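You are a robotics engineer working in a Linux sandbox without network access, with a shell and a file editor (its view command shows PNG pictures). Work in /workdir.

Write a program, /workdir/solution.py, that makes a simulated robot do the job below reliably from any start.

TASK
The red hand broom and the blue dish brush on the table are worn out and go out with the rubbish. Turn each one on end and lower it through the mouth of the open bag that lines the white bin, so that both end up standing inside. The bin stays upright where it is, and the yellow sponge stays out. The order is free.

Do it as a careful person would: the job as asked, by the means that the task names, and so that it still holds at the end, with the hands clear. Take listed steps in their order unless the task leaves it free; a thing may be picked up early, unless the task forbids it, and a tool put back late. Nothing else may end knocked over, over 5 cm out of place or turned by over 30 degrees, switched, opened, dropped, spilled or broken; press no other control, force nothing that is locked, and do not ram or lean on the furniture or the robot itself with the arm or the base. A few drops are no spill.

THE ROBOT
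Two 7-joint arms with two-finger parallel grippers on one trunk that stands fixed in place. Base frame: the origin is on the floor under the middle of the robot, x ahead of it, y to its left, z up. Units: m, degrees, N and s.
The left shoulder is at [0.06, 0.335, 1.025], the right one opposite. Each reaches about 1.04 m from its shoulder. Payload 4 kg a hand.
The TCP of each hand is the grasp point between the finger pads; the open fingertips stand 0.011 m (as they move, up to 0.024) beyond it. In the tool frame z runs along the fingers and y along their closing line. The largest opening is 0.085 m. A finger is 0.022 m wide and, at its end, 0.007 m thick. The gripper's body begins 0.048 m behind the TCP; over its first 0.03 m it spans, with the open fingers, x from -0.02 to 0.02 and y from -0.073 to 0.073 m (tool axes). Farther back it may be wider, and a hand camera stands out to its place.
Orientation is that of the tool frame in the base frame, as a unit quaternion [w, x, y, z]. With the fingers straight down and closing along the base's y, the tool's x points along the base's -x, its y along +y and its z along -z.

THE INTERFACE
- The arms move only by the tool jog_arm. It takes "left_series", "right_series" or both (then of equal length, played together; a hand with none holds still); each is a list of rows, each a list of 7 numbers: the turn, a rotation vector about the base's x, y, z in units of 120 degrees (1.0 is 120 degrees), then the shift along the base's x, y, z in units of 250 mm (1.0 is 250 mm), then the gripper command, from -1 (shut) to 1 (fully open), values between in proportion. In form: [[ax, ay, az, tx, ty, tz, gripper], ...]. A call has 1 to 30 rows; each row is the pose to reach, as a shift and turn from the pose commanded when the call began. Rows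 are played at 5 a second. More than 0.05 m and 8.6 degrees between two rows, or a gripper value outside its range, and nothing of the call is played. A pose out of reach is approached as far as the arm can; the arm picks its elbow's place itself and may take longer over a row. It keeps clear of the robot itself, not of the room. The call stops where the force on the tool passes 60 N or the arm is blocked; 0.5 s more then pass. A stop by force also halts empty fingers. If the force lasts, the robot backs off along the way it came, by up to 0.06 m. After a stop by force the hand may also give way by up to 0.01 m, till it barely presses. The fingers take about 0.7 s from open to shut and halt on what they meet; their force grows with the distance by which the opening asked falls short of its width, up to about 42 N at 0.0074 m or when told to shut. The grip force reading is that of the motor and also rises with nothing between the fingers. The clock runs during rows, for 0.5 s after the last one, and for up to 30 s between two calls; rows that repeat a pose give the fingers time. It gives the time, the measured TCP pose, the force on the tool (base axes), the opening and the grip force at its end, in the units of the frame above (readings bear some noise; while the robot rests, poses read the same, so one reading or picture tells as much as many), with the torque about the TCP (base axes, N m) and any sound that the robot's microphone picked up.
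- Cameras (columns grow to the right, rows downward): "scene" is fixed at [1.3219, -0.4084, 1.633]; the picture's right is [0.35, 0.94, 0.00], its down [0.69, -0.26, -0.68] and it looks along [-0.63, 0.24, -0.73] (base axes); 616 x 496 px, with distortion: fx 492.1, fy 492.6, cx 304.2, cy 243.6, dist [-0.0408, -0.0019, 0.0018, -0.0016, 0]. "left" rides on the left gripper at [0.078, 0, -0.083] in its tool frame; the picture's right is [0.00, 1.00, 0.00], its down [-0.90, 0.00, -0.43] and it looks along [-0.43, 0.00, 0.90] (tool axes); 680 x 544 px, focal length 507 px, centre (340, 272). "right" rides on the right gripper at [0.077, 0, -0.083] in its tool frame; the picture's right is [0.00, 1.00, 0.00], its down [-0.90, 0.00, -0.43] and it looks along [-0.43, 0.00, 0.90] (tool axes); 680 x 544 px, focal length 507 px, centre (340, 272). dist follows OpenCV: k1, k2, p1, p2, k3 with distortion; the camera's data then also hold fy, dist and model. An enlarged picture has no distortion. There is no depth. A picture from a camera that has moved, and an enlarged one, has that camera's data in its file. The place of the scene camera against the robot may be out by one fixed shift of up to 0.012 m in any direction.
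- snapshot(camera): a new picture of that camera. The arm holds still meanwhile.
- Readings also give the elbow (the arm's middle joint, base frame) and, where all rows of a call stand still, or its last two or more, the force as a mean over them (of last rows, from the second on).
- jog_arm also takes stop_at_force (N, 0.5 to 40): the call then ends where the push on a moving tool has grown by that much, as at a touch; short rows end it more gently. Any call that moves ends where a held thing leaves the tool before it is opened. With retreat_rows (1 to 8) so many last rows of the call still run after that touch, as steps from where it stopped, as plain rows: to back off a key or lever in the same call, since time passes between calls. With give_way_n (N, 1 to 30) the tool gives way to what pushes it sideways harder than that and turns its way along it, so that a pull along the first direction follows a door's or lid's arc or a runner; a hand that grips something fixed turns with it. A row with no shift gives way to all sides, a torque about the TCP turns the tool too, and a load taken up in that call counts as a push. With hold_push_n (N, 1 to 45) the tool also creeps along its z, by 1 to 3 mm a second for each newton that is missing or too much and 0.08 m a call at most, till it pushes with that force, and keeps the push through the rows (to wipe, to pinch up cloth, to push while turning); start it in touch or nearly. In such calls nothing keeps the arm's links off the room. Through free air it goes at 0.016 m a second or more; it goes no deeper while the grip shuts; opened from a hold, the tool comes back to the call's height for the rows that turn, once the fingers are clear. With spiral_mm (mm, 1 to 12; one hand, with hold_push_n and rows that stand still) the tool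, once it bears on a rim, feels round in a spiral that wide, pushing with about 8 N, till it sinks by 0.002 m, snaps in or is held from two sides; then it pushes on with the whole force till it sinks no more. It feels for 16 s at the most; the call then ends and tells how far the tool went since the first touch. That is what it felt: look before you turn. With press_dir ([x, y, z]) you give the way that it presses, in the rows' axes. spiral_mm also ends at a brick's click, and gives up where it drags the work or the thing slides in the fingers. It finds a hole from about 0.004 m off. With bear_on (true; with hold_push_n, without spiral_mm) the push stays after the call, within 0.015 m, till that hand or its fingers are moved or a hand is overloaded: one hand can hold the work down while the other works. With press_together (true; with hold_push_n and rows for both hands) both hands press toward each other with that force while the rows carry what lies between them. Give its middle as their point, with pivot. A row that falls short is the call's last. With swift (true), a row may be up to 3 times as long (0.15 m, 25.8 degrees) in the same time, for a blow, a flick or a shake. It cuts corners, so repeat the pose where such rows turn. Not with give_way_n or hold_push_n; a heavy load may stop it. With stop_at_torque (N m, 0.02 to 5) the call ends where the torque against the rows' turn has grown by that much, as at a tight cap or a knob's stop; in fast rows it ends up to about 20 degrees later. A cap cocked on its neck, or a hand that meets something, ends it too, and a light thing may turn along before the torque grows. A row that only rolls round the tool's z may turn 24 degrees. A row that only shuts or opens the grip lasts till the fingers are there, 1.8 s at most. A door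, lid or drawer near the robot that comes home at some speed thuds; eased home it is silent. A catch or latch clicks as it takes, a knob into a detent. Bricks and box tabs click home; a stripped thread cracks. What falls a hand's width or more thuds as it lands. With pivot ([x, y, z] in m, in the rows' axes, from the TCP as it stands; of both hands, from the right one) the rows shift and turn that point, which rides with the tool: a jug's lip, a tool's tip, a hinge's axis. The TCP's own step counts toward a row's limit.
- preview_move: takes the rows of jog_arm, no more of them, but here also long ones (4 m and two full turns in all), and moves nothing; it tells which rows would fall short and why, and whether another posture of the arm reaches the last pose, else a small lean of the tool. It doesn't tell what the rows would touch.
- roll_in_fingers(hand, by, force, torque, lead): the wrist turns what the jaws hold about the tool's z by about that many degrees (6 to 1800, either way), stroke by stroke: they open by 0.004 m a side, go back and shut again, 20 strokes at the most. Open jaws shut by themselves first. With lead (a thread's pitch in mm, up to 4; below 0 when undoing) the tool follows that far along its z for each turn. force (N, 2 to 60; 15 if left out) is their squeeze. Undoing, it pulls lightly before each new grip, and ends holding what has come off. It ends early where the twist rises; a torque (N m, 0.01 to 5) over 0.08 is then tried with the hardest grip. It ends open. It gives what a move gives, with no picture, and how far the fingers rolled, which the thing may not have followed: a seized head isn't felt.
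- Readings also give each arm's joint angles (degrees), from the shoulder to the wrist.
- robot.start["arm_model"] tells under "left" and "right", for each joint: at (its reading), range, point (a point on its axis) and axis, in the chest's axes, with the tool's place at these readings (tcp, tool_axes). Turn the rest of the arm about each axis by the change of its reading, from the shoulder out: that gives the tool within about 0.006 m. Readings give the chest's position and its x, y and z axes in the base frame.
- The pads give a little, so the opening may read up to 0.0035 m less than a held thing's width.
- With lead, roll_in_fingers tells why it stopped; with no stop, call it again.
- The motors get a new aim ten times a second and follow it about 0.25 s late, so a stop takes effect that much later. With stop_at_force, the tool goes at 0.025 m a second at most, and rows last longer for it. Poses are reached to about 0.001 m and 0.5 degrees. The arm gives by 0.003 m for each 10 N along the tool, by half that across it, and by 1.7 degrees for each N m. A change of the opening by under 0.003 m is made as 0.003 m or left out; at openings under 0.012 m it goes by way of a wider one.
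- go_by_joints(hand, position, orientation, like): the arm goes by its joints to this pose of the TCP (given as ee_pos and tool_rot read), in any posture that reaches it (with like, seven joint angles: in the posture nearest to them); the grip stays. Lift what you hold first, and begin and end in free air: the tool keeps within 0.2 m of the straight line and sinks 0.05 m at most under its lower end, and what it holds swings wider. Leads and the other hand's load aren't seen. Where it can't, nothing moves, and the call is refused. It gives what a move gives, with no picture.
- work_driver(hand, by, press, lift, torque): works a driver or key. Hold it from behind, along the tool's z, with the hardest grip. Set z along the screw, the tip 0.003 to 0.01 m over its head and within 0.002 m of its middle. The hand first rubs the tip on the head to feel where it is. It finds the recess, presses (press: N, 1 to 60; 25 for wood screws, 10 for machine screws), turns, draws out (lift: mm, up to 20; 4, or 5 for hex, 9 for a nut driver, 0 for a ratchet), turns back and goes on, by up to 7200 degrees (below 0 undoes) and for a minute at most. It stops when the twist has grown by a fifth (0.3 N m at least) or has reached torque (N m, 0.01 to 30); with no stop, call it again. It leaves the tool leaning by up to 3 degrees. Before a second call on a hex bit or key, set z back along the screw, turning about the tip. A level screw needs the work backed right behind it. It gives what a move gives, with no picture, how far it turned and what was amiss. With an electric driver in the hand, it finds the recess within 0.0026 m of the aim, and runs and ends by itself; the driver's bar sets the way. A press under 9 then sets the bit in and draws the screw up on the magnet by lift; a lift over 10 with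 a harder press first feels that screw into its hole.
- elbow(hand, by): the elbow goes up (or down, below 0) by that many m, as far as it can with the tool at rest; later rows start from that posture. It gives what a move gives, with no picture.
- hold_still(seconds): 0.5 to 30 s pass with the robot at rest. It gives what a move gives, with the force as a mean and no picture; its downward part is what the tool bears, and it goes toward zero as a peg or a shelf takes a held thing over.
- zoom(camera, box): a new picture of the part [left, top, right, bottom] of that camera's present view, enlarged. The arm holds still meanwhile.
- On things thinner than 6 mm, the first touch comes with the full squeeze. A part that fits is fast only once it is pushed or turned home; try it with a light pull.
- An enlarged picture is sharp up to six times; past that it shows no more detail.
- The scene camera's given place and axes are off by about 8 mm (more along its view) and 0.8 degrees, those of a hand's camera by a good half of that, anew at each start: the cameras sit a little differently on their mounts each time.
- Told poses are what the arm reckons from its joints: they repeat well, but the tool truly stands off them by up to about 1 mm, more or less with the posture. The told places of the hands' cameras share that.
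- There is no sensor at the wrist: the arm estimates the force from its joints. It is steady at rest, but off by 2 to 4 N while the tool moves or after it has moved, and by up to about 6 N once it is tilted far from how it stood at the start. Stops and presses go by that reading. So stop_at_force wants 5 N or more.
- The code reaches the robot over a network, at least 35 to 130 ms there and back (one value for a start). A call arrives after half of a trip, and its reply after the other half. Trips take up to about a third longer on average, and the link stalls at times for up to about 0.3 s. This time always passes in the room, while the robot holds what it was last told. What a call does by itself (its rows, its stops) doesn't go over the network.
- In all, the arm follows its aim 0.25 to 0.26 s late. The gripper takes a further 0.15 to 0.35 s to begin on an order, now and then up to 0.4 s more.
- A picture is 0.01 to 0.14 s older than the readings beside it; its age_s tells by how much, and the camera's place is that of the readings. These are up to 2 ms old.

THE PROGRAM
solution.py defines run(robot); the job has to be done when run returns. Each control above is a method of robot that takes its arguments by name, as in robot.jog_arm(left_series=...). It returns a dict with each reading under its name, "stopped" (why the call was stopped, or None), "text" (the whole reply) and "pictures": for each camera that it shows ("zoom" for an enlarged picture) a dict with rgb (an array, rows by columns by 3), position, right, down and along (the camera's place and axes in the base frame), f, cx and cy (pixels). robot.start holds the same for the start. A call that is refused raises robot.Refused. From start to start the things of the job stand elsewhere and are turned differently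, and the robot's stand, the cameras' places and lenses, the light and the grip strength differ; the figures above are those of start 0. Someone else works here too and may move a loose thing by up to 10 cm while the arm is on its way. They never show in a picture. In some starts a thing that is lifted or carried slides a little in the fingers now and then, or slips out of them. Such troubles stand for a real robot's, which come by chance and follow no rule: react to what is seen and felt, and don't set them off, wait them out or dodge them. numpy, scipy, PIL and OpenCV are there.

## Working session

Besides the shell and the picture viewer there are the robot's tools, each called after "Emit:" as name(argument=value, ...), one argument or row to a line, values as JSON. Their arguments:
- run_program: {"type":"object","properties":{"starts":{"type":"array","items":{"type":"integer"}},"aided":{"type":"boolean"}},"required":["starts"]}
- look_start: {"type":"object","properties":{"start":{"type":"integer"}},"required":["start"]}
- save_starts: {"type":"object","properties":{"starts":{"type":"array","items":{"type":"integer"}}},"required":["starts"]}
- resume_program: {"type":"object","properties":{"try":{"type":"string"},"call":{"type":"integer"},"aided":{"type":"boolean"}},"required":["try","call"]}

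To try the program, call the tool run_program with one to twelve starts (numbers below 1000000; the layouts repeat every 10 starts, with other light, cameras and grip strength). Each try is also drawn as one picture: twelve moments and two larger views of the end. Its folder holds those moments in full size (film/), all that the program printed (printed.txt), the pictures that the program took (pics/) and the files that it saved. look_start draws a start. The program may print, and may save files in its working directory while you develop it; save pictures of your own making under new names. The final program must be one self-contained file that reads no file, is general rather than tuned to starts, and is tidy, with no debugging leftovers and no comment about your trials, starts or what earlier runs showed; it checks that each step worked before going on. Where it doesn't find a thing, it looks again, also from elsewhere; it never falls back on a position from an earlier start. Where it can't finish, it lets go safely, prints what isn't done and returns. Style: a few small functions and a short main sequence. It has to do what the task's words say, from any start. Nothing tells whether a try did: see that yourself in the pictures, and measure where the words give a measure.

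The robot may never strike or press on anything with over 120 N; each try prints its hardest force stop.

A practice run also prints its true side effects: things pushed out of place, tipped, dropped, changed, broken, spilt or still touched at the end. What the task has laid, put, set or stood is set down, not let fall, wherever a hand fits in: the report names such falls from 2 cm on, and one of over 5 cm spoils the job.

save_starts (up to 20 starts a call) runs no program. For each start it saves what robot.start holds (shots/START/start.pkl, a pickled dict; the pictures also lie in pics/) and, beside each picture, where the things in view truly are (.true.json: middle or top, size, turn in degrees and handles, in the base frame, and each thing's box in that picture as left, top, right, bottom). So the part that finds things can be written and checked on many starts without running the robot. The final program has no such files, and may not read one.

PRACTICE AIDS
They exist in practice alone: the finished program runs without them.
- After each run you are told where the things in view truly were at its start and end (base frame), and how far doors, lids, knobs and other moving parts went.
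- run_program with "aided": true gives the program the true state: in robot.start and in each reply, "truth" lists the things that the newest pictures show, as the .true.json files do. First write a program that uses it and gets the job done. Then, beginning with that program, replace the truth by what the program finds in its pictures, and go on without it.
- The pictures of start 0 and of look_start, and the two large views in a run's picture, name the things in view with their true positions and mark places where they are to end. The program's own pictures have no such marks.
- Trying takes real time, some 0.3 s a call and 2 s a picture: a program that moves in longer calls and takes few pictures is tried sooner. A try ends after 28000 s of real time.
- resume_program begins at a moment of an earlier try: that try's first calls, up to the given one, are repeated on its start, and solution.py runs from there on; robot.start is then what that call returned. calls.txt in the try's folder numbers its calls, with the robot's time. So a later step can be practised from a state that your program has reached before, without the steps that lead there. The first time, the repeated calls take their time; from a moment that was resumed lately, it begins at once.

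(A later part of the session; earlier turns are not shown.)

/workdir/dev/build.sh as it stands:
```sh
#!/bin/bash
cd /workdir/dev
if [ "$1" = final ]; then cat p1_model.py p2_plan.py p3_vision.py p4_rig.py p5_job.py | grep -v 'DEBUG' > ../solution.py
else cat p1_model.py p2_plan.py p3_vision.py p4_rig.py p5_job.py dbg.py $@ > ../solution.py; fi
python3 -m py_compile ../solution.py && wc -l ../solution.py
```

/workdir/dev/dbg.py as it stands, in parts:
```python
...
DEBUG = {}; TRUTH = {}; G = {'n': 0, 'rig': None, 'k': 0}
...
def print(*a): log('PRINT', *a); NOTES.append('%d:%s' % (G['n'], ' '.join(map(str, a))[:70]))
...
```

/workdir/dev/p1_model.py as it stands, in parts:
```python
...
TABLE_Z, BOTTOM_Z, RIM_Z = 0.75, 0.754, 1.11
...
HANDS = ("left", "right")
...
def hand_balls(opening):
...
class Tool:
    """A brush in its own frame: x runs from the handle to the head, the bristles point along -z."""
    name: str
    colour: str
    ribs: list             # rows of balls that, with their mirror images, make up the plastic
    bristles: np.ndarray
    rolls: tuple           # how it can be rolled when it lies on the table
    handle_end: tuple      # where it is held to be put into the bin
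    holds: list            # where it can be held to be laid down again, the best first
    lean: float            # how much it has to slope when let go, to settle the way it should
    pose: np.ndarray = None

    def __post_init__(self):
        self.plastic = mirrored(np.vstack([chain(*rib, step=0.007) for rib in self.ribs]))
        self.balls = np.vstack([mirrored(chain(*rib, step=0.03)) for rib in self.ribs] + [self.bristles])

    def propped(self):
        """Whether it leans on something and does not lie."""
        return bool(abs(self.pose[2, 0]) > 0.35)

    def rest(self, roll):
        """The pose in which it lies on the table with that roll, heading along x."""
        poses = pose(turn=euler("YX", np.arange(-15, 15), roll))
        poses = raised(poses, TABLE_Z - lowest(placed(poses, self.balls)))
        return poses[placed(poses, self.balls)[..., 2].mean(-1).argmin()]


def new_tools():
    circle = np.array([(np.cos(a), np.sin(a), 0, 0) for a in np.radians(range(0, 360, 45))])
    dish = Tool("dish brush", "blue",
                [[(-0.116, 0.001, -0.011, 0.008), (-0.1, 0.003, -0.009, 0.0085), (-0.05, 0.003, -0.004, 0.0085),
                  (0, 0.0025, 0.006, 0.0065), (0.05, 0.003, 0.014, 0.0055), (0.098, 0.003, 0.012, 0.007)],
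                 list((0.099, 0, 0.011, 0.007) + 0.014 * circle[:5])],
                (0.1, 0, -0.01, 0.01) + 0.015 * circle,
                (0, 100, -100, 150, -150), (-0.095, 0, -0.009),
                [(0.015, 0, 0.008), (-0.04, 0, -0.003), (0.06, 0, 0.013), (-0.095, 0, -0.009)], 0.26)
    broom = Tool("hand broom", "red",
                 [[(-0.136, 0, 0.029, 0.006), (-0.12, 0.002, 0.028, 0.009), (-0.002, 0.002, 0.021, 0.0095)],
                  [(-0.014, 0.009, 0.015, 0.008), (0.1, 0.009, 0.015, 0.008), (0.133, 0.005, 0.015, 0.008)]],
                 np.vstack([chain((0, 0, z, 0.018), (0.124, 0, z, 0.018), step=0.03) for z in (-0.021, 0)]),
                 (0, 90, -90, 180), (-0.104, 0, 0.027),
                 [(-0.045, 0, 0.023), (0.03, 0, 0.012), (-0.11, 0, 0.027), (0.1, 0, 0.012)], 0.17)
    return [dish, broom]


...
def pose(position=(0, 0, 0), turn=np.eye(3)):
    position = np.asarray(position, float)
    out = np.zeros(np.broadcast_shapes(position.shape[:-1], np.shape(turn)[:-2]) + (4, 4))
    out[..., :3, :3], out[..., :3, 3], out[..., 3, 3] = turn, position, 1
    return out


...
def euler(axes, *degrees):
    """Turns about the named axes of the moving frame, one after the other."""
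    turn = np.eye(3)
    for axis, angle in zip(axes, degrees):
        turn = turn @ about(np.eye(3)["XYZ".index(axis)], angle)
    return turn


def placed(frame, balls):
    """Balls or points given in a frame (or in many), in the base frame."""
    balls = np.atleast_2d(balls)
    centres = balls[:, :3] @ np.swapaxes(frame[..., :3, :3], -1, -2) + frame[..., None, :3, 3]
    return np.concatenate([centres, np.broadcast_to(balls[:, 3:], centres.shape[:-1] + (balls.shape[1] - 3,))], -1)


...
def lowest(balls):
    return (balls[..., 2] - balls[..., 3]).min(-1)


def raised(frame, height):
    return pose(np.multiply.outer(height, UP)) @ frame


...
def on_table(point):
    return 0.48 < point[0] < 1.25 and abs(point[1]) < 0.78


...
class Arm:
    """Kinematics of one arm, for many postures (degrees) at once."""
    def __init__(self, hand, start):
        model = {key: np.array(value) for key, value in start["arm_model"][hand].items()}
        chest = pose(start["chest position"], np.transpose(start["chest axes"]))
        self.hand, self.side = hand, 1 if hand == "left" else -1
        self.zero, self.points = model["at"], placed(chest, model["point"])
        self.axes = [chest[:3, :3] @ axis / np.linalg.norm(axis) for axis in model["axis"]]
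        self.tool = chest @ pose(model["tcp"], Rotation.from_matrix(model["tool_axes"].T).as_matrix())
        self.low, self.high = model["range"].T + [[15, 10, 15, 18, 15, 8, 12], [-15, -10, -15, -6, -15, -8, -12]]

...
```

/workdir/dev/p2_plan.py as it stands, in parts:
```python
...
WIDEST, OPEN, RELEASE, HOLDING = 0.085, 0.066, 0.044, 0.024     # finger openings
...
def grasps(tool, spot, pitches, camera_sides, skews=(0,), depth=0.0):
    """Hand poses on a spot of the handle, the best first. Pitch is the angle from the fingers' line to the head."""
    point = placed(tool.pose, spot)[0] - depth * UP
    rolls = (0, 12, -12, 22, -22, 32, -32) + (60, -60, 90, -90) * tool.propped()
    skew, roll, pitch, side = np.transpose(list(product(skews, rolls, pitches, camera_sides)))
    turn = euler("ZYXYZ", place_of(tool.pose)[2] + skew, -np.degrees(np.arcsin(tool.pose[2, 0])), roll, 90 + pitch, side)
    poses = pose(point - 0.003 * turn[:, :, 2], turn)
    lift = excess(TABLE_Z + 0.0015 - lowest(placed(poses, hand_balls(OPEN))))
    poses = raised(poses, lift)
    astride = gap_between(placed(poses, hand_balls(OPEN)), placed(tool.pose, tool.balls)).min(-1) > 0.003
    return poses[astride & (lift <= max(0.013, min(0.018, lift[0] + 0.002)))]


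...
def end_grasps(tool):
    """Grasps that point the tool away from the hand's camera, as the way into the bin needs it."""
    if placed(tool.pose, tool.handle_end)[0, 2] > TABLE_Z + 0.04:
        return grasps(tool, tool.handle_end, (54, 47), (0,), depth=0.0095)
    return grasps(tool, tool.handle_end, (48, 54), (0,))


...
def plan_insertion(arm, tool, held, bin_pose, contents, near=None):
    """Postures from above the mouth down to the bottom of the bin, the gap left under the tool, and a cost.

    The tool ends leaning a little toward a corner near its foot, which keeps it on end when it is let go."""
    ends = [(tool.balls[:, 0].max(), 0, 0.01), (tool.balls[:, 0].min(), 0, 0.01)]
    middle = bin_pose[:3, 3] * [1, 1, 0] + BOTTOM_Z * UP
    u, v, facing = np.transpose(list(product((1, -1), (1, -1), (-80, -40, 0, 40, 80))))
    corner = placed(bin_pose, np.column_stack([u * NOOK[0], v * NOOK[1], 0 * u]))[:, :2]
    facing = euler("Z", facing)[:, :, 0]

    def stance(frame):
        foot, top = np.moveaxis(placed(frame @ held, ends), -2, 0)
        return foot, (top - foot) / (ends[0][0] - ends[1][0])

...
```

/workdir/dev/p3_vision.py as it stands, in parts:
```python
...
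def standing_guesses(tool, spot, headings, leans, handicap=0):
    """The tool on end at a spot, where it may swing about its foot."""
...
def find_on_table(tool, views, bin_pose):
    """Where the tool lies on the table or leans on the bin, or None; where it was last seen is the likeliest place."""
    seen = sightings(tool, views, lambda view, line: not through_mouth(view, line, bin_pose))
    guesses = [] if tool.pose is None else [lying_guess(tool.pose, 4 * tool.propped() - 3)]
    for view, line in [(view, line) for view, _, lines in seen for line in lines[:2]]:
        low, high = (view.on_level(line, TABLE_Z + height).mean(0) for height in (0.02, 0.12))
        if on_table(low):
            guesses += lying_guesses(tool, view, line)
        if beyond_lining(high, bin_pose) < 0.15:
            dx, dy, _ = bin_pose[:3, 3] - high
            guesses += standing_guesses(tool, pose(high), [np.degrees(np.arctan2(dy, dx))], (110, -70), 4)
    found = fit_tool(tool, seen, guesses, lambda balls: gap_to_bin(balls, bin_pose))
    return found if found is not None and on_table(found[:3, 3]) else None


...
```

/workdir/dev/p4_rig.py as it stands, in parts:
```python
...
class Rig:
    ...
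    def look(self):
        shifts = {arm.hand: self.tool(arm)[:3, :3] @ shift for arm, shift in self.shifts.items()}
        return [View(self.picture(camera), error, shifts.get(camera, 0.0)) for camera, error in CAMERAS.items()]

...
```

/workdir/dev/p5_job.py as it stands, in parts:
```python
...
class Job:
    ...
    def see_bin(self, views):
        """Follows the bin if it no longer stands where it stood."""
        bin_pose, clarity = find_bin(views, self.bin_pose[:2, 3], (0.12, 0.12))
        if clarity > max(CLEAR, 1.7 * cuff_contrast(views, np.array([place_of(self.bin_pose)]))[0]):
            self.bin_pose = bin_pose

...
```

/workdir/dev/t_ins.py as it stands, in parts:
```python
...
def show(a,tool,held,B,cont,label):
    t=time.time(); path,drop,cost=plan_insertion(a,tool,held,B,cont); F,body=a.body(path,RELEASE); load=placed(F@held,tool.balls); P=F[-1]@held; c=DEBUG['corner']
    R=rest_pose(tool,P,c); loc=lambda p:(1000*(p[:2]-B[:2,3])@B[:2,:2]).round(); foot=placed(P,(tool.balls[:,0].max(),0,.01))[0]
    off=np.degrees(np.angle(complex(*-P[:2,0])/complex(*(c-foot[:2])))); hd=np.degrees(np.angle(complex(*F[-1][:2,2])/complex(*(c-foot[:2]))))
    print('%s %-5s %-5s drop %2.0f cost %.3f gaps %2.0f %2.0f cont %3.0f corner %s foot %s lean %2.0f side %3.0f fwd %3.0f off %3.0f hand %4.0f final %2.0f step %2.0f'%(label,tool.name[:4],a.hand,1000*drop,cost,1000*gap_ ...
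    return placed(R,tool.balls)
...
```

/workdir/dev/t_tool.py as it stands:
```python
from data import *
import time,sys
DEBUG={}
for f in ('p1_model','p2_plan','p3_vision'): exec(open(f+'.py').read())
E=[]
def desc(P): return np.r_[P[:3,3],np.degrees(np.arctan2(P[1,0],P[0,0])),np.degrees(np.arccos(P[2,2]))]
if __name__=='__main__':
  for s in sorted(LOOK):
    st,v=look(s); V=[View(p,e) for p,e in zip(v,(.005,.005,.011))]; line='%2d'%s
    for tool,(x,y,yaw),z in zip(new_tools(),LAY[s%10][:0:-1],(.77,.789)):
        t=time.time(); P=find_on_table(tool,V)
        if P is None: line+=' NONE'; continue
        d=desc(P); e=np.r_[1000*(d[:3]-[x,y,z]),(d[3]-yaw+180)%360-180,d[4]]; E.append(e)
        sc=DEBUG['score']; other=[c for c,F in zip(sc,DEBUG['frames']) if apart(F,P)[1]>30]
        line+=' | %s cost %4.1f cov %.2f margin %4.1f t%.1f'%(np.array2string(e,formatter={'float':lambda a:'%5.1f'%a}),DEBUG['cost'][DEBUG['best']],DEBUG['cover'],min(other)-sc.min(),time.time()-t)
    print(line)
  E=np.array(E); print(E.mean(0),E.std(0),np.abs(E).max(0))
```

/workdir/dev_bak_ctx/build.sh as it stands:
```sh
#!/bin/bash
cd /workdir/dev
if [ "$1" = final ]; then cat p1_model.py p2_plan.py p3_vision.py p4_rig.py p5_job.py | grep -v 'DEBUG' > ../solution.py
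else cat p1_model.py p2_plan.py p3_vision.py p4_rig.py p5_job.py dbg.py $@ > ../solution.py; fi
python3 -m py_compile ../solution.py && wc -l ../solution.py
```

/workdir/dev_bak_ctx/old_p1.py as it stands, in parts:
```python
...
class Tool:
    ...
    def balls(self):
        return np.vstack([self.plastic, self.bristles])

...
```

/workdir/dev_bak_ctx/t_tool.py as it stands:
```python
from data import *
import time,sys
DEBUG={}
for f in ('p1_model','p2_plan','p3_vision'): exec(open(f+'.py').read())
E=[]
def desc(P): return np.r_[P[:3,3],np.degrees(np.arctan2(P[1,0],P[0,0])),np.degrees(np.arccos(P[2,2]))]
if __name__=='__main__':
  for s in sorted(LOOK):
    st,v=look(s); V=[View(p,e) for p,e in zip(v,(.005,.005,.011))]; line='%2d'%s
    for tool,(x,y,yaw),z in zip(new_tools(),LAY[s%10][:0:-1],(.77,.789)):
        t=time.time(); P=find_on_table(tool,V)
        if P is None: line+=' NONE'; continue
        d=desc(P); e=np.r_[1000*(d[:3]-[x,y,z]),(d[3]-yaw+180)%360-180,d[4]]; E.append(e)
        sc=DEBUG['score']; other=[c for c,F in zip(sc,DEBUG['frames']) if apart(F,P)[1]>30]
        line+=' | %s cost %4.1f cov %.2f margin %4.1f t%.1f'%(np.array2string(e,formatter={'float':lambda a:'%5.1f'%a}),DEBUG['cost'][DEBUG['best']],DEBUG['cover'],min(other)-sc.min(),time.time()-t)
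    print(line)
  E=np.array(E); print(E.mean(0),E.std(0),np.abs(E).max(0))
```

```bash
cd /workdir/dev; export OMP_NUM_THREADS=1 OPENBLAS_NUM_THREADS=1
python3 - <<'E'
import re
s=open('p1_model.py').read()
s=s.replace("""    lean: float            # how much it has to slope when let go, to settle the way it should
""","""    poise: float           # the slope toward its bristles at which it balances on its head
    lean: float            # how much more it has to slope when let go, to settle the way it should
""")
s=s.replace("(-0.095, 0, -0.009)], 0.26)","(-0.095, 0, -0.009)], 0.13, 0.1)").replace("(0.1, 0, 0.012)], 0.17)","(0.1, 0, 0.012)], 0.0, 0.17)")
s=s.replace("[[15, 10, 15, 18, 15, 8, 12]","[[15, 10, 15, 10, 15, 8, 12]")
open('p1_model.py','w').write(s)
s=open('p2_plan.py').read()
s=s.replace("""    ends = [(tool.balls[:, 0].max(), 0, 0.01), (tool.balls[:, 0].min(), 0, 0.01)]
""","""    head, tail = tool.balls[:, 0].max(), tool.balls[:, 0].min()
    ends = [(head, 0, 0.01), (tail, 0, 0.01 + tool.poise * (head - tail))]
""").replace("return foot, (top - foot) / (ends[0][0] - ends[1][0])","return foot, (top - foot) / (head - tail)")
open('p2_plan.py','w').write(s)
E
cat > t_ins2.py <<'E'
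from t_ins import *
for i,dx in ((1,0),(1,.005),(2,0),(8,0),(6,0),(0,0),(3,0),(4,0),(5,0),(9,0)):
    st,v=look(i); arms=[Arm(h,st) for h in HANDS]; tools=new_tools(); x,y,yaw=LAY[i][0]; B=pose([x+dx,y,0],euler('Z',yaw)); H=[]
    for tool,(x,y,yaw),z in zip(tools,LAY[i][:0:-1],(.77,.789)):
        tool.pose=pose([x,y,z],euler('Z',yaw)); H.append(np.linalg.inv(end_grasps(tool)[0])@tool.pose)
    for a in arms: cont=show(a,tools[0],H[0],B,np.zeros((0,4)),'L%d'%i)
    if len(sys.argv)>1:
      for a in arms: show(a,tools[1],H[1],B,cont,'  ')
E
python3 t_ins2.py
```

```text
L1 dish  left  drop  1 cost 0.053 gaps 12 27 cont 945 corner [-1. -1.] foot [ 4. -7.] lean 11 side  -1 fwd  11 off   8 hand   14 final 35 step  4
L1 dish  right drop  1 cost 0.053 gaps 12 27 cont 945 corner [ 1. -1.] foot [-3. -7.] lean 11 side   1 fwd  11 off  -8 hand  -13 final 35 step  4
L1 dish  left  drop  2 cost 0.053 gaps 12 20 cont 945 corner [ 1. -1.] foot [28. 11.] lean 13 side   5 fwd  12 off -55 hand  -81 final 31 step  4
L1 dish  right drop  1 cost 0.052 gaps 12 27 cont 945 corner [-1. -1.] foot [-3.  2.] lean 10 side  -4 fwd   9 off  72 hand  102 final 35 step  3
L2 dish  left  drop  0 cost 0.040 gaps 15 27 cont 945 corner [ 1. -1.] foot [33.  1.] lean 12 side  -1 fwd  12 off   5 hand    8 final 28 step  3
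L2 dish  right drop -0 cost 0.050 gaps 13 26 cont 945 corner [ 1. -1.] foot [13. 13.] lean  9 side  -4 fwd   8 off  37 hand   67 final 35 step  3
L8 dish  left  drop  0 cost 0.040 gaps 15 27 cont 945 corner [ 1. -1.] foot [33.  1.] lean 12 side  -1 fwd  12 off   4 hand    7 final 28 step  3
L8 dish  right drop -0 cost 0.041 gaps 19 27 cont 945 corner [1. 1.] foot [31. -3.] lean 11 side   1 fwd  11 off -10 hand  -20 final 29 step  3
L6 dish  left  drop  0 cost 0.040 gaps 15 27 cont 945 corner [-1. -1.] foot [-33.   1.] lean 12 side   0 fwd  12 off  -4 hand   -7 final 28 step  3
L6 dish  right drop  0 cost 0.040 gaps 15 27 cont 945 corner [ 1. -1.] foot [33.  1.] lean 12 side  -0 fwd  12 off   4 hand    7 final 28 step  3
L0 dish  left  drop 47 cost 0.218 gaps  6 15 cont 945 corner [1. 1.] foot [ 30. -23.] lean  2 side   0 fwd   2 off -167 hand -177 final 33 step  4
L0 dish  right drop  0 cost 0.040 gaps 15 27 cont 945 corner [ 1. -1.] foot [33.  1.] lean 12 side  -0 fwd  12 off   3 hand    6 final 28 step  3
L3 dish  left  drop  0 cost 0.040 gaps 15 27 cont 945 corner [-1.  1.] foot [-33.  -1.] lean 12 side  -1 fwd  12 off   4 hand    7 final 28 step  4
L3 dish  right drop  0 cost 0.040 gaps 15 27 cont 945 corner [-1. -1.] foot [-33.   1.] lean 12 side   0 fwd  12 off  -4 hand   -7 final 28 step  3
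L4 dish  left  drop  0 cost 0.040 gaps 15 27 cont 945 corner [-1. -1.] foot [-33.   1.] lean 12 side   0 fwd  12 off  -4 hand   -7 final 28 step  3
L4 dish  right drop  0 cost 0.040 gaps 15 27 cont 945 corner [ 1. -1.] foot [33.  1.] lean 12 side  -0 fwd  12 off   3 hand    6 final 28 step  3
L5 dish  left  drop  0 cost 0.040 gaps 15 27 cont 945 corner [-1.  1.] foot [-33.  -1.] lean 12 side  -1 fwd  12 off   4 hand    7 final 28 step  3
L5 dish  right drop  0 cost 0.040 gaps 15 27 cont 945 corner [-1. -1.] foot [-33.   1.] lean 12 side   1 fwd  12 off  -4 hand   -7 final 28 step  3
L9 dish  left  drop  0 cost 0.040 gaps 15 27 cont 945 corner [-1.  1.] foot [-33.  -1.] lean 12 side  -1 fwd  12 off   4 hand    7 final 28 step  3
L9 dish  right drop  0 cost 0.040 gaps 15 27 cont 945 corner [-1. -1.] foot [-33.   1.] lean 12 side   1 fwd  12 off  -4 hand   -7 final 28 step  4
```

```bash
cd /workdir/dev; export OMP_NUM_THREADS=1 OPENBLAS_NUM_THREADS=1
cat > t_ins3.py <<'E'
from t_ins import *
for i,dx in ((1,0),(1,.005),(2,0),(0,0),(4,0)):
    st,v=look(i); arms=[Arm(h,st) for h in HANDS]; tool=new_tools()[0]; x,y,yaw=LAY[i][0]; B=pose([x+dx,y,0],euler('Z',yaw))
    tool.pose=pose([.7,0,.77])
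    for pitch in (30,36,42,48,54):
        H=np.linalg.inv(grasps(tool,tool.handle_end,(pitch,),(0,))[0])@tool.pose
        show(arms[1],tool,H,B,np.zeros((0,4)),'L%d %d'%(i,pitch)); print('      ',DEBUG['costs'].round(3))
E
python3 t_ins3.py
```

```text
Traceback (most recent call last):
  File "/workdir/dev/t_ins3.py", line 6, in <module>
    H=np.linalg.inv(grasps(tool,tool.handle_end,(pitch,),(0,))[0])@tool.pose
                    ~~~~~~~~~~~~~~~~~~~~~~~~~~~~~~~~~~~~~~~~~~^^^
IndexError: index 0 is out of bounds for axis 0 with size 0
```

```bash
cd /workdir/dev; export OMP_NUM_THREADS=1 OPENBLAS_NUM_THREADS=1
cat > t_ins3.py <<'E'
from t_ins import *
tool=new_tools()[0]; tool.pose=pose([.7,0,.77])
for pitch in (30,36,39,42,45,48,54):
    g=grasps(tool,tool.handle_end,(pitch,),(0,)); 
    turn=euler('Y',90+pitch); P=pose(placed(tool.pose,tool.handle_end)[0]-.003*turn[:,2],turn); b=placed(P,hand_balls(OPEN)); k=(b[:,2]-b[:,3]).argmin()
    print(pitch,len(g),'lift',round(TABLE_Z+.0015-lowest(b),4),hand_balls(OPEN)[k])
for i,dx in ((1,0),(1,.005),(2,0),(0,0),(4,0)):
    st,v=look(i); arms=[Arm(h,st) for h in HANDS]; x,y,yaw=LAY[i][0]; B=pose([x+dx,y,0],euler('Z',yaw))
    for pitch in (36,42,48,54):
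        g=grasps(tool,tool.handle_end,(48,),(0,))[0]@pose(turn=euler('Y',pitch-48))
        H=np.linalg.inv(g)@tool.pose
        show(arms[1],tool,H,B,np.zeros((0,4)),'L%d %d'%(i,pitch)); print('      ',DEBUG['costs'].round(3))
E
python3 t_ins3.py
```

```text
30 0 lift 0.0291 [ 0.081  0.    -0.1    0.02 ]
36 1 lift 0.0155 [ 0.081  0.    -0.1    0.02 ]
39 1 lift 0.0109 [0.008 0.037 0.02  0.004]
42 1 lift 0.0113 [0.008 0.037 0.02  0.004]
45 1 lift 0.0117 [0.008 0.037 0.02  0.004]
48 1 lift 0.012 [0.008 0.037 0.02  0.004]
54 1 lift 0.0125 [0.008 0.037 0.02  0.004]
L1 36 dish  right drop  1 cost 0.045 gaps 13 21 cont 945 corner [-1.  1.] foot [-33. -10.] lean  4 side  -0 fwd   4 off 170 hand  177 final 30 step  3
       [0.068 0.074 0.045 0.049]
L1 42 dish  right drop  0 cost 0.043 gaps 14 21 cont 945 corner [-1. -1.] foot [-26.   2.] lean 10 side  -4 fwd   9 off  51 hand   82 final 29 step  4
       [0.059 0.06  0.054 0.043]
L1 48 dish  right drop  1 cost 0.053 gaps 12 27 cont 945 corner [ 1. -1.] foot [-3. -7.] lean 11 side   1 fwd  11 off  -8 hand  -13 final 35 step  4
       [0.055 0.053 0.062 0.053]
L1 54 dish  right drop  1 cost 0.047 gaps 12 31 cont 945 corner [ 1. -1.] foot [15. -3.] lean 12 side  -0 fwd  12 off   0 hand    2 final 31 step  4
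       [0.053 0.047 0.083 0.066]
L1 36 dish  right drop  1 cost 0.046 gaps 12 21 cont 945 corner [-1.  1.] foot [-33. -11.] lean  4 side  -0 fwd   4 off 171 hand  177 final 30 step  4
       [0.072 0.078 0.046 0.053]
L1 42 dish  right drop  0 cost 0.043 gaps 12 21 cont 945 corner [-1. -1.] foot [-27.   1.] lean 10 side  -4 fwd   9 off  48 hand   80 final 29 step  4
       [0.063 0.064 0.055 0.043]
L1 48 dish  right drop  1 cost 0.052 gaps 12 27 cont 945 corner [-1. -1.] foot [-3.  2.] lean 10 side  -4 fwd   9 off  72 hand  102 final 35 step  3
       [0.059 0.057 0.068 0.052]
L1 54 dish  right drop  2 cost 0.051 gaps 12 29 cont 945 corner [ 1. -1.] foot [-0. -5.] lean 12 side   0 fwd  12 off  -3 hand   -3 final 34 step  2
       [0.059 0.051 0.087 0.093]
L2 36 dish  right drop  1 cost 0.045 gaps 12 22 cont 945 corner [-1. -1.] foot [-27.   3.] lean  4 side  -0 fwd   4 off 173 hand  178 final 29 step  3
       [0.076 0.068 0.048 0.045]
L2 42 dish  right drop  0 cost 0.043 gaps 14 22 cont 945 corner [-1.  1.] foot [-25.  -1.] lean 10 side   4 fwd   9 off -52 hand  -84 final 30 step  4
       [0.063 0.058 0.043 0.053]
L2 48 dish  right drop -0 cost 0.050 gaps 13 26 cont 945 corner [ 1. -1.] foot [13. 13.] lean  9 side  -4 fwd   8 off  37 hand   67 final 35 step  3
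       [0.052 0.05  0.053 0.062]
L2 54 dish  right drop -0 cost 0.043 gaps 19 35 cont 945 corner [1. 1.] foot [24. -1.] lean 11 side   1 fwd  11 off  -8 hand  -15 final 30 step  3
       [0.043 0.044 0.066 0.073]
L0 36 dish  right drop  0 cost 0.040 gaps 18 30 cont 945 corner [ 1. -1.] foot [32.  2.] lean 12 side   0 fwd  12 off   0 hand   -1 final 28 step  3
       [0.042 0.04  0.042 0.04 ]
L0 42 dish  right drop  0 cost 0.040 gaps 17 30 cont 945 corner [ 1. -1.] foot [33.  2.] lean 12 side   0 fwd  12 off  -1 hand   -2 final 28 step  3
       [0.043 0.04  0.043 0.04 ]
L0 48 dish  right drop  0 cost 0.040 gaps 15 27 cont 945 corner [ 1. -1.] foot [33.  1.] lean 12 side  -0 fwd  12 off   3 hand    6 final 28 step  3
       [0.042 0.04  0.043 0.04 ]
L0 54 dish  right drop  0 cost 0.041 gaps 14 24 cont 945 corner [ 1. -1.] foot [32.  0.] lean 12 side  -1 fwd  12 off   9 hand   15 final 28 step  3
       [0.043 0.041 0.043 0.041]
L4 36 dish  right drop  0 cost 0.040 gaps 19 30 cont 945 corner [ 1. -1.] foot [33.  2.] lean 12 side   0 fwd  12 off   0 hand   -0 final 28 step  3
       [0.042 0.04  0.042 0.04 ]
L4 42 dish  right drop  0 cost 0.040 gaps 17 29 cont 945 corner [ 1. -1.] foot [33.  2.] lean 12 side   0 fwd  12 off  -1 hand   -2 final 28 step  3
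       [0.043 0.04  0.043 0.04 ]
L4 48 dish  right drop  0 cost 0.040 gaps 15 27 cont 945 corner [ 1. -1.] foot [33.  1.] lean 12 side  -0 fwd  12 off   3 hand    6 final 28 step  3
       [0.042 0.04  0.043 0.04 ]
L4 54 dish  right drop  0 cost 0.041 gaps 14 24 cont 945 corner [ 1. -1.] foot [32.  0.] lean 12 side  -1 fwd  12 off   9 hand   15 final 28 step  3
       [0.042 0.041 0.043 0.041]
```

```bash
cd /workdir/dev; export OMP_NUM_THREADS=1 OPENBLAS_NUM_THREADS=1
python3 - <<'E'
s=open('p3_vision.py').read()
s=s.replace("""            guesses += standing_guesses(tool, pose(high), [np.degrees(np.arctan2(dy, dx))], (110, -70), 4)
""","""            guesses += standing_guesses(tool, pose(high), [np.degrees(np.arctan2(dy, dx))], (110, -70), 4)
        elif on_table(high):
            guesses += standing_guesses(tool, pose(high), [0], (90,), 4)
""").replace('"""Where the tool lies on the table or leans on the bin, or None;','"""Where the tool lies or stands on the table or leans on the bin, or None;')
open('p3_vision.py','w').write(s)
s=open('p2_plan.py').read()
s=s.replace("+ (60, -60, 90, -90) * tool.propped()","+ (60, -60, 90, -90, 120, -120, 150, -150, 180) * tool.propped()")
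s=s.replace("return grasps(tool, tool.handle_end, (48, 54), (0,))","return grasps(tool, tool.handle_end, (43, 49, 55), (0,))")
open('p2_plan.py','w').write(s)
E
cat t_eval.py; cat t_all.py | head -30
```

```text
from t_rec import *
def whole(case):
    arm,tool,held,B,room,q0,q1=setup(case); path=plan_route(arm,q0,q1,room,placed(held,tool.balls)); E,T,ss=drops(arm,path,tool,held,B,n=int(sys.argv[1])); out=[]
    img=np.zeros((300,690,3),np.uint8); draw(img,arm,path,tool,held,B)
    for e,s in zip(E,ss):
        o=outcome(e,B,tool); txt=''
        if o in('ok','far'):
            if gap_between(placed(e,tool.balls),sponge(case[0])).min()<0: o='sponge'
            else:
                r=solve((case[0],case[1],e)); o='ok' if r[1]>=0 else 'dead-bin' if float(r[3].split()[-1])<.07 else 'dead-far'; txt=r[3]
        out.append((o,T/len(E),s,txt))
    return img,out
if __name__=='__main__':
    R=Pool(2).map(whole,CASES,1); O=sum([r[1] for r in R],[]); tile([r[0] for r in R],2); bad=lambda o:o[0] not in('ok','in')
    print({k:round(sum(o[1] for o in O if o[0]==k),2) for k in sorted({o[0] for o in O})},'bad %.2f'%sum(o[1] for o in O if bad(o)),[round(sum(o[1] for o in r[1] if bad(o)),1) for r in R],'by path',[round(100*np.mean([bad(o) for o in O if a<=o[2]<a+.15]+[0])) for a in np.arange(0,1.05,.15)])
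    if 'v' in sys.argv: print('\n'.join([o[3] for o in O if o[0][:4]=='dead'][::2][:20]))
from fits import *
from multiprocessing import Pool
pat=sys.argv[1]; kind0=sys.argv[2]; only=sys.argv[3:]
def one(p,last):
    kind,name,raws,args,t=pickle.load(open(p,'rb'))
    if not t or len(raws)>3: return
    if 'rolled' in only and not(t['tilt']>20 and .755<t['centre'][2]<.8): return
    if 'prop' in only and not(t['centre'][2]>.8 and beyond_lining(np.array(t['centre']),args[0])>0): return
    if 'up' in only and t['tilt']>20: return
    if 'dish' in only and name[0]!='d' or 'hand' in only and name[0]!='h': return
    kind,tool,views,args,t=load(p); t0=time.time(); near=min(v.position[2] for v in views)<1.25
    if near: tool.pose=last.get(name)
    P=last[name]=fit(kind,tool,views,args); name=p[14:-4].replace('start','s').replace('fit_','').replace('_'+kind0,'')+' '+tool.name[:4]+' *'[int(near)]
    if P is None: return None,name+' NONE cov %.2f %s %s'%(DEBUG.get('cover',-1),t['centre'],t['tilt']),0,0
    e=1000*(P[:3,3]-t['centre']); b=DEBUG['best']; other=[c for c,F in zip(DEBUG['score'],DEBUG['frames']) if F[:3,0]@P[:3,0]<.8] or [99]
    h=1000*(placed(P,(-.065,0,-.006) if tool.name[0]=='d' else (-.086,0,.024))[0]-t['handles'][0])
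    return h,name+' h %s tilt %3.0f/%3.0f at %s cost %2.0f cov %.2f marg %4.1f'%(h.round().astype(int),np.degrees(np.arccos(P[2,2])),t['tilt'],np.round(t['centre'],2),DEBUG['cost'][b],DEBUG['cover'],min(other)-DEBUG['score'][b]),DEBUG['cover'],time.time()-t0
def whole(d):
    last={}; return [one(p,last) for p in sorted(glob.glob(d+'/fit_*_%s.pkl'%kind0))]
if __name__=='__main__':
    R=[r for rs in Pool(2).map(whole,sorted(glob.glob('/workdir/runs/'+pat)),1) for r in rs if r]
    bad=[s for h,s,c,_ in R if h is None or np.abs(h).max()>14 or 'v' in only]; print('\n'.join(bad[:14]))
    E=np.array([r[0] for r in R if r[0] is not None]); print(len(bad),'of',len(R),'rms',np.sqrt((E**2).mean(0)),'median %.1f'%np.median(np.linalg.norm(E,axis=1)),'cover pct',np.percentile([r[2] for r in R if r[0] is not None],[0,5,20]),'t %.1f'%np.mean([r[3] for r in R]))
```

```bash
cd /workdir/dev; export OMP_NUM_THREADS=1 OPENBLAS_NUM_THREADS=1; cat fits.py | head -30; time python3 t_all.py '03[67]*' table
```

```text
from data import *
import time,sys
import os
DEBUG={}; exec(os.environ.get("P",""))
for f in ('p1_model','p2_plan','p3_vision'): exec(open('/tmp/p2_old.py' if f=='p2_plan' and os.environ.get('OLD') else '/workdir/dev/'+f+'.py').read())
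def load(path):
    kind,name,raws,args,truth=pickle.load(open(path,'rb'))
    tool=[t for t in new_tools() if t.name==name][0]
    return kind,tool,[View(*r) for r in raws],args,truth
def fit(kind,tool,views,args):
    if kind=='table': return find_on_table(tool,views,*args)
    if kind=='bin': return find_in_bin(tool,views,*args)
    H=find_in_hand(tool,views,*args); return None if H is None else args[0]@H
def overlay(view,tool,P,truth=None,half=272,zoom=.75):
    im=np.uint8(255*(np.clip(np.exp(view.tones)-3,0,255)/255)**.6); im=cv2.resize(im,None,fx=zoom,fy=zoom)
    for l in patches(view,tool.colour)[1]:
        l=(l*zoom).astype(int); im[l[:,1],l[:,0]]=(0,255,0)
    def pr(p):
        d=(np.atleast_2d(p)[:,:3]-view.position)@view.matrix.T; return d[:,:2]/d[:,2:]*zoom,d[:,2]
    c=None
    if P is not None:
        B=placed(P,tool.plastic); uv,z=pr(B); m=np.zeros(im.shape[:2],np.uint8)
        for (u,v),zz,r in zip(uv,z,B[:,3]):
            if zz>.01 and abs(u)<5000 and abs(v)<5000: cv2.circle(m,(int(u*8),int(v*8)),int(8*zoom*507*r/zz),1,-1,8,3)
        for l in cv2.findContours(m,cv2.RETR_EXTERNAL,cv2.CHAIN_APPROX_NONE)[0]: im[l[:,0,1],l[:,0,0]]=(255,255,0)
        c=pr(P[:3,3])[0][0]
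    if truth:
        c=pr(truth['centre'])[0][0]
        if abs(c).max()<5000: cv2.drawMarker(im,tuple(int(x) for x in c),(255,0,255),0,12)
    h=int(half*zoom)
036_s0/04 hand* h [625 549 802] tilt   1/177 at [0.46 0.1  0.03] cost 18 cov 0.97 marg  1.2
036_s0/05 hand* h [599 593 750] tilt 177/177 at [0.46 0.1  0.03] cost 23 cov 0.60 marg  2.5
036_s0/07 hand  NONE cov 1.00 [0.463, 0.097, 0.03] 177
036_s0/15 hand  NONE cov 0.26 [0.463, 0.097, 0.03] 177
036_s0/23 dish* h [ 34 -25   1] tilt 149/138 at [ 0.66 -0.44  0.76] cost  7 cov 0.61 marg  3.4
036_s0/34 dish* h [ 52 -41   4] tilt  99/135 at [ 0.58 -0.41  0.76] cost  1 cov 0.50 marg  1.1
036_s0/37 dish* NONE cov 1.00 [0.453, -0.749, 0.012] 142
036_s0/38 dish  NONE cov 0.10 [0.453, -0.749, 0.012] 142
036_s0/39 hand  h [515 586 750] tilt 177/177 at [0.46 0.1  0.03] cost 38 cov 0.31 marg  2.1
036_s13/118 dish* h [-15   6  13] tilt   0/  7 at [ 0.63 -0.34  0.76] cost  6 cov 1.00 marg 12.7
036_s13/121 dish* h [-16   6  13] tilt   0/  7 at [ 0.63 -0.34  0.76] cost  5 cov 1.00 marg 12.7
036_s13/124 dish* h [-16   6  13] tilt   0/  7 at [ 0.63 -0.34  0.76] cost  5 cov 1.00 marg 13.0
036_s13/127 dish* h [-16   6  13] tilt   0/  7 at [ 0.63 -0.34  0.76] cost  5 cov 1.00 marg 12.8
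036_s13/130 dish* h [-16   6  13] tilt   0/  7 at [ 0.63 -0.34  0.76] cost  5 cov 1.00 marg 13.1
51 of 354 rms [ 73.405  88.327 149.121] median 5.5 cover pct [0.307 0.523 0.636] t 0.8
real	2m39.363s
user	4m35.038s
sys	0m26.104s
```

```bash
cd /workdir/dev; export OMP_NUM_THREADS=1 OPENBLAS_NUM_THREADS=1; python3 t_ins2.py b | head -24; cat t_rec.py
```

```text
L1 dish  left  drop  0 cost 0.044 gaps 13 21 cont 945 corner [ 1. -1.] foot [27.  2.] lean 10 side   4 fwd   9 off -51 hand  -80 final 29 step  3
L1 dish  right drop  0 cost 0.044 gaps 13 20 cont 945 corner [-1. -1.] foot [-27.   2.] lean 10 side  -4 fwd   9 off  50 hand   80 final 29 step  4
   hand  left  drop  2 cost 0.072 gaps 12  9 cont  16 corner [-1. -1.] foot [ 49. -16.] lean 13 side  -3 fwd  12 off  10 hand   28 final 39 step  5
   hand  right drop  0 cost 0.034 gaps 18 13 cont  29 corner [ 1. -1.] foot [ 43. -13.] lean  9 side  -1 fwd   9 off   0 hand    6 final 20 step  3
L1 dish  left  drop  0 cost 0.044 gaps 13 21 cont 945 corner [ 1. -1.] foot [26.  2.] lean 10 side   4 fwd   9 off -52 hand  -82 final 30 step  4
L1 dish  right drop  0 cost 0.044 gaps 13 21 cont 945 corner [-1. -1.] foot [-26.   2.] lean 10 side  -4 fwd   9 off  52 hand   82 final 30 step  4
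   hand  left  drop  2 cost 0.072 gaps 12  9 cont  16 corner [-1. -1.] foot [ 51. -17.] lean 13 side  -4 fwd  12 off   8 hand   29 final 39 step  5
   hand  right drop  0 cost 0.035 gaps 15 13 cont  29 corner [ 1. -1.] foot [ 44. -13.] lean  9 side  -1 fwd   9 off  -1 hand    5 final 20 step  3
L2 dish  left  drop  0 cost 0.042 gaps 15 17 cont 945 corner [1. 1.] foot [ 36. -12.] lean 10 side   3 fwd  10 off -32 hand  -56 final 30 step  3
L2 dish  right drop  0 cost 0.044 gaps 13 21 cont 945 corner [-1.  1.] foot [-26.  -2.] lean 10 side   4 fwd   9 off -52 hand  -83 final 30 step  4
   hand  left  drop  0 cost 0.034 gaps 18 13 cont  33 corner [ 1. -1.] foot [ 42. -13.] lean  9 side  -1 fwd   9 off   1 hand    7 final 20 step  3
   hand  right drop  0 cost 0.034 gaps 19 14 cont  27 corner [1. 1.] foot [43. 13.] lean  9 side   1 fwd   9 off   1 hand   -9 final 20 step  3
L8 dish  left  drop -0 cost 0.041 gaps 19 28 cont 945 corner [ 1. -1.] foot [31.  4.] lean 11 side  -1 fwd  11 off   9 hand   18 final 29 step  3
L8 dish  right drop  0 cost 0.044 gaps 13 21 cont 945 corner [-1.  1.] foot [-26.  -2.] lean 10 side   4 fwd   9 off -52 hand  -82 final 30 step  3
   hand  left  drop  0 cost 0.033 gaps 18 13 cont  33 corner [ 1. -1.] foot [ 42. -13.] lean  9 side  -1 fwd   9 off   1 hand    6 final 20 step  4
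   hand  right drop  0 cost 0.034 gaps 18 12 cont  28 corner [1. 1.] foot [43. 13.] lean  9 side   1 fwd   9 off  -0 hand   -7 final 20 step  4
L6 dish  left  drop  0 cost 0.040 gaps 17 31 cont 945 corner [-1. -1.] foot [-33.   2.] lean 12 side  -0 fwd  12 off   1 hand    1 final 28 step  3
L6 dish  right drop  0 cost 0.040 gaps 17 31 cont 945 corner [ 1. -1.] foot [33.  2.] lean 12 side   0 fwd  12 off  -1 hand   -1 final 28 step  3
   hand  left  drop  0 cost 0.034 gaps 18 13 cont  45 corner [-1. -1.] foot [-42. -13.] lean  9 side   1 fwd   9 off  -1 hand   -7 final 20 step  3
   hand  right drop  3 cost 0.049 gaps 12  7 cont  36 corner [-1. -1.] foot [-46.  -6.] lean 13 side  -0 fwd  13 off   7 hand    7 final 21 step  3
L0 dish  left  drop 49 cost 0.230 gaps  6 14 cont 945 corner [1. 1.] foot [ 19. -24.] lean  2 side   2 fwd  -2 off -39 hand -176 final 36 step  4
L0 dish  right drop  0 cost 0.040 gaps 17 30 cont 945 corner [ 1. -1.] foot [33.  2.] lean 12 side   0 fwd  12 off  -1 hand   -2 final 28 step  3
   hand  left  drop 29 cost 0.155 gaps  8 20 cont  11 corner [ 1. -1.] foot [13. 17.] lean 10 side   5 fwd   8 off -56 hand  -94 final 30 step  4
   hand  right drop  0 cost 0.034 gaps 18 13 cont  46 corner [-1. -1.] foot [-42. -13.] lean  9 side   1 fwd   9 off  -1 hand   -7 final 20 step  3
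from t_route import *
import types
exec(open('p4_rig.py').read()); exec(open('p5_job.py').read())
st=look(3)[0]; job=Job(types.SimpleNamespace(start=st))
for a in job.rig.arms: job.rig.state[a.hand+'_joint angles']=lookout(a)
job.takers=lambda tool:[a for a in sorted(job.rig.arms,key=lambda a:a.side*(job.bin_pose[1,3]-tool.pose[1,3])) if not(job.i==0 and a.side>0)]
def solve(c):
    i,k,P=c; x,y,yaw=LAY[i][0]; job.i=i; job.bin_pose=B=pose([x,y,0],euler('Z',yaw)); job.sponge=sponge(i); job.tools=new_tools(); tool=job.tools[k]; o=outcome(P,B,tool)
    if o not in('ok','lean','far'): return
    tool.pose=P; t=time.time(); near=(beyond_lining(placed(P,tool.balls),B)).min()
    for n in range(4):
        try: plan=job.next_step(tool)
        except DeadEnd: n=-1-n; break
        if len(plan)==3: break
        tool.pose=plan[3]@hold_of(tool,plan[1])
    return o,n,time.time()-t,'L%d %s %s %s yaw %.0f tilt %.0f slope %.0f near %.3f'%(i,tool.name[:4],o,P[:3,3],place_of(P)[2],np.degrees(np.arccos(P[2,2])),np.degrees(np.arcsin(P[2,0])),near)
if __name__=='__main__':
    L=pickle.load(open('/tmp/landings.pkl','rb')); L=[c for j,c in enumerate(L) if j%int(sys.argv[1])==0]
    R=[r for r in Pool(2).map(solve,L,4) if r]
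    for o in('ok','lean','far'): print(o,dict(zip(*map(list,np.unique([r[1] for r in R if r[0]==o],return_counts=True)))),'t max %.0f'%max([r[2] for r in R if r[0]==o]+[0]))
    print('\n'.join([r[3]+' %d t%.0f'%r[1:3] for r in R if r[1]<0 or r[1]>2][:25]))
```

```bash
cd /workdir/dev; export OMP_NUM_THREADS=1 OPENBLAS_NUM_THREADS=1; python3 t_all.py '037*' table; cat > t_stand.py <<'E'
from t_rec import *
R=np.random.default_rng(0); C=[]
for k in range(24):
    i=k%10; tool=new_tools()[1]; P=pose([R.uniform(.62,.92),R.choice([-1,1])*R.uniform(.25,.55),0],euler('ZY',R.uniform(-180,180),82)); P=raised(P,TABLE_Z-lowest(placed(P,tool.balls))); C.append((i,1,P))
for r in Pool(2).map(solve,C):
    if r: print(r[1],r[3],'t%.0f'%r[2])
E
python3 t_stand.py
```

```text
0 of 124 rms [3.72  4.628 1.101] median 4.8 cover pct [0.455 0.684 0.973] t 1.0
1 L0 hand lean [0.811 0.262 0.894] yaw -174 tilt 82 slope -82 near 0.398 t0
0 L1 hand lean [ 0.864 -0.524  0.894] yaw 38 tilt 82 slope -82 near 0.392 t0
0 L2 hand lean [0.839 0.531 0.894] yaw 114 tilt 82 slope -82 near 0.355 t0
0 L3 hand lean [0.621 0.507 0.894] yaw -168 tilt 82 slope -82 near 0.272 t0
0 L4 hand lean [0.839 0.509 0.894] yaw 15 tilt 82 slope -82 near 0.409 t0
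0 L5 hand lean [ 0.71  -0.377  0.894] yaw -170 tilt 82 slope -82 near 0.221 t0
0 L6 hand lean [ 0.657 -0.444  0.894] yaw 42 tilt 82 slope -82 near 0.316 t0
0 L7 hand lean [0.735 0.549 0.894] yaw 173 tilt 82 slope -82 near 0.427 t0
0 L8 hand lean [0.826 0.457 0.894] yaw -40 tilt 82 slope -82 near 0.323 t0
0 L9 hand lean [0.661 0.466 0.894] yaw 9 tilt 82 slope -82 near 0.456 t0
0 L0 hand lean [ 0.713 -0.517  0.894] yaw 156 tilt 82 slope -82 near 0.127 t0
0 L1 hand lean [ 0.727 -0.421  0.894] yaw -64 tilt 82 slope -82 near 0.295 t0
0 L2 hand lean [0.798 0.367 0.894] yaw 140 tilt 82 slope -82 near 0.196 t0
0 L3 hand lean [ 0.688 -0.437  0.894] yaw -150 tilt 82 slope -82 near 0.491 t0
0 L4 hand lean [ 0.87  -0.322  0.894] yaw 136 tilt 82 slope -82 near 0.245 t0
0 L5 hand lean [0.638 0.351 0.894] yaw -126 tilt 82 slope -82 near 0.311 t0
0 L6 hand lean [0.755 0.319 0.894] yaw -161 tilt 82 slope -82 near 0.190 t0
0 L7 hand lean [0.741 0.31  0.894] yaw -147 tilt 82 slope -82 near 0.182 t0
0 L8 hand lean [0.794 0.452 0.894] yaw -108 tilt 82 slope -82 near 0.315 t0
0 L9 hand lean [ 0.903 -0.36   0.894] yaw -142 tilt 82 slope -82 near 0.234 t0
1 L0 hand lean [0.809 0.382 0.894] yaw 164 tilt 82 slope -82 near 0.522 t1
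0 L1 hand lean [0.77  0.378 0.894] yaw 43 tilt 82 slope -82 near 0.251 t0
0 L2 hand lean [0.919 0.388 0.894] yaw 93 tilt 82 slope -82 near 0.218 t0
0 L3 hand lean [0.769 0.409 0.894] yaw 103 tilt 82 slope -82 near 0.167 t0
```

```bash
cd /workdir/runs; cat 02[89]*/log.txt 03*/log.txt | grep '\] bin 3' | grep err | python3 -c "
import sys,re,numpy as np
R=[]
for l in sys.stdin:
    m=re.search(r'clarity (\d+) err \[([^\]]*)\] (\S+)',l); e=np.array(m.group(2).split(),float); R.append((int(m.group(1)),np.abs(e).max(),abs(float(m.group(3)))))
R=np.array(R)
for c in range(0,30,2):
    s=R[(R[:,0]>=c)&(R[:,0]<c+2)]
    if len(s): print(c,len(s),'bad',((s[:,1]>12)|(s[:,2]>6)).sum(),'max',s[:,1].max(),s[:,2].max())
"
```

```text
4 40 bad 40 max 30.0 6.9
6 42 bad 0 max 9.0 1.8
8 6 bad 0 max 4.0 0.9
10 55 bad 4 max 86.0 83.4
12 49 bad 2 max 30.0 88.1
14 17 bad 0 max 6.0 2.5
16 40 bad 0 max 7.0 2.4
18 119 bad 0 max 5.0 4.5
20 84 bad 0 max 8.0 2.0
22 87 bad 0 max 7.0 3.0
24 7 bad 0 max 6.0 1.0
26 2 bad 0 max 5.0 1.7
28 1 bad 0 max 5.0 0.1
```

```bash
cd /workdir/dev; sed -i 's/if clarity > max(CLEAR, 1.7 \* cuff_contrast/if clarity > max(1.3 * CLEAR, 1.7 * cuff_contrast/' p5_job.py; ./build.sh
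```

```text
1157 ../solution.py
```

Emit:
run_program(
  starts=[1,7,17,27,2,12],
  aided=true,
)

```text
start 1: the program ran to its end; ended at 210 s after 104 calls; force stops 0; side effects: none; picture: runs/039_start1/film.png
truly, at the start (base frame, m): hand brush middle [0.715, 0.399, 0.789], turned 18.0 degrees; dish brush middle [0.772, -0.419, 0.77], turned -2.0 degrees
truly, at the end (base frame, m): hand brush middle [0.851, -0.008, 0.894], turned 128.0 degrees; rubbish bin top [0.825, 0.0, 0.754], turned 90.0 degrees; dish brush middle [0.84, -0.072, 0.854], turned 158.0 degrees

start 7: the program ran to its end; ended at 299 s after 162 calls; force stops 0; side effects: none; picture: runs/039_start7/film.png
truly, at the start (base frame, m): hand brush middle [0.886, 0.31, 0.789], turned -93.0 degrees; dish brush middle [0.801, -0.3, 0.77], turned -87.0 degrees; rubbish bin middle [0.825, 0.0, 0.93], turned 90.0 degrees
truly, at the end (base frame, m): hand brush middle [0.87, 0.03, 0.894], turned 131.0 degrees; rubbish bin top [0.825, 0.0, 0.754], turned 90.0 degrees; dish brush middle [0.863, -0.077, 0.861], turned 130.0 degrees

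start 17: the program ran to its end; ended at 333 s after 177 calls; force stops 0; side effects: none; picture: runs/039_start17/film.png
truly, at the start (base frame, m): hand brush middle [0.886, 0.31, 0.789], turned -93.0 degrees; dish brush middle [0.801, -0.3, 0.77], turned -87.0 degrees; rubbish bin middle [0.825, 0.0, 0.93], turned 90.0 degrees
truly, at the end (base frame, m): hand brush middle [0.835, -0.074, 0.894], turned 129.0 degrees; rubbish bin top [0.825, 0.0, 0.754], turned 90.0 degrees; dish brush middle [0.88, -0.006, 0.87], turned 175.0 degrees
26:the dish brush is not in the hand

start 27: the program ran to its end; ended at 367 s after 193 calls; force stops 0; side effects: none; picture: runs/039_start27/film.png
truly, at the start (base frame, m): hand brush middle [0.886, 0.31, 0.789], turned -93.0 degrees; dish brush middle [0.801, -0.3, 0.77], turned -87.0 degrees; rubbish bin middle [0.825, 0.0, 0.93], turned 90.0 degrees
truly, at the end (base frame, m): hand brush middle [0.84, -0.003, 0.873], turned 118.0 degrees; dish brush middle [0.882, -0.019, 0.87], turned 180.0 degrees
25:the dish brush is not in the hand | 68:the right arm stopped: stopped in row 2 (right hand): the force on the

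start 2: the program ran to its end; ended at 326 s after 177 calls; force stops 0; side effects: none; picture: runs/039_start2/film.png
truly, at the start (base frame, m): hand brush middle [0.67, 0.431, 0.789], turned -107.0 degrees; rubbish bin top [0.812, 0.079, 0.754], turned -5.0 degrees; dish brush middle [0.75, -0.147, 0.77], turned 178.0 degrees; rubbish bin middle [0.812, 0.079, 0.93], turned -5.0 degrees
truly, at the end (base frame, m): hand brush middle [0.864, 0.038, 0.894], turned 137.0 degrees; rubbish bin top [0.812, 0.079, 0.754], turned -5.0 degrees; dish brush middle [0.739, 0.048, 0.861], turned 51.0 degrees
24:the right arm stopped: stopped in row 2 (right hand): the force on the

start 12: the program ran to its end; ended at 841 s after 439 calls; force stops 0; side effects: dish brush on the floor; picture: runs/039_start12/film.png
truly, at the start (base frame, m): hand brush middle [0.67, 0.431, 0.789], turned -107.0 degrees; dish brush middle [0.75, -0.147, 0.77], turned 178.0 degrees; rubbish bin middle [0.812, 0.079, 0.93], turned -5.0 degrees
truly, at the end (base frame, m): hand brush middle [0.888, 0.091, 0.898], turned 127.0 degrees; rubbish bin top [0.812, 0.079, 0.754], turned -5.0 degrees
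57:the dish brush is not in the hand | 81:the right arm stopped: stopped in row 13 (right hand): the held thing  | 121:the dish brush was not found | 172:the left arm stopped: stopped in row 4 (left hand): the held thing lef | 226:the left arm stopped: stopped in row 18 (left hand): the held thing le | 286:the left arm stopped: stopped in row 6 (left hand): the held thing lef | 315:the hand broom is not in the hand | 344:the hand broom is not in the hand | 437:the dish brush was not found | 439:Not done: the dish brush is not in the bin.
```

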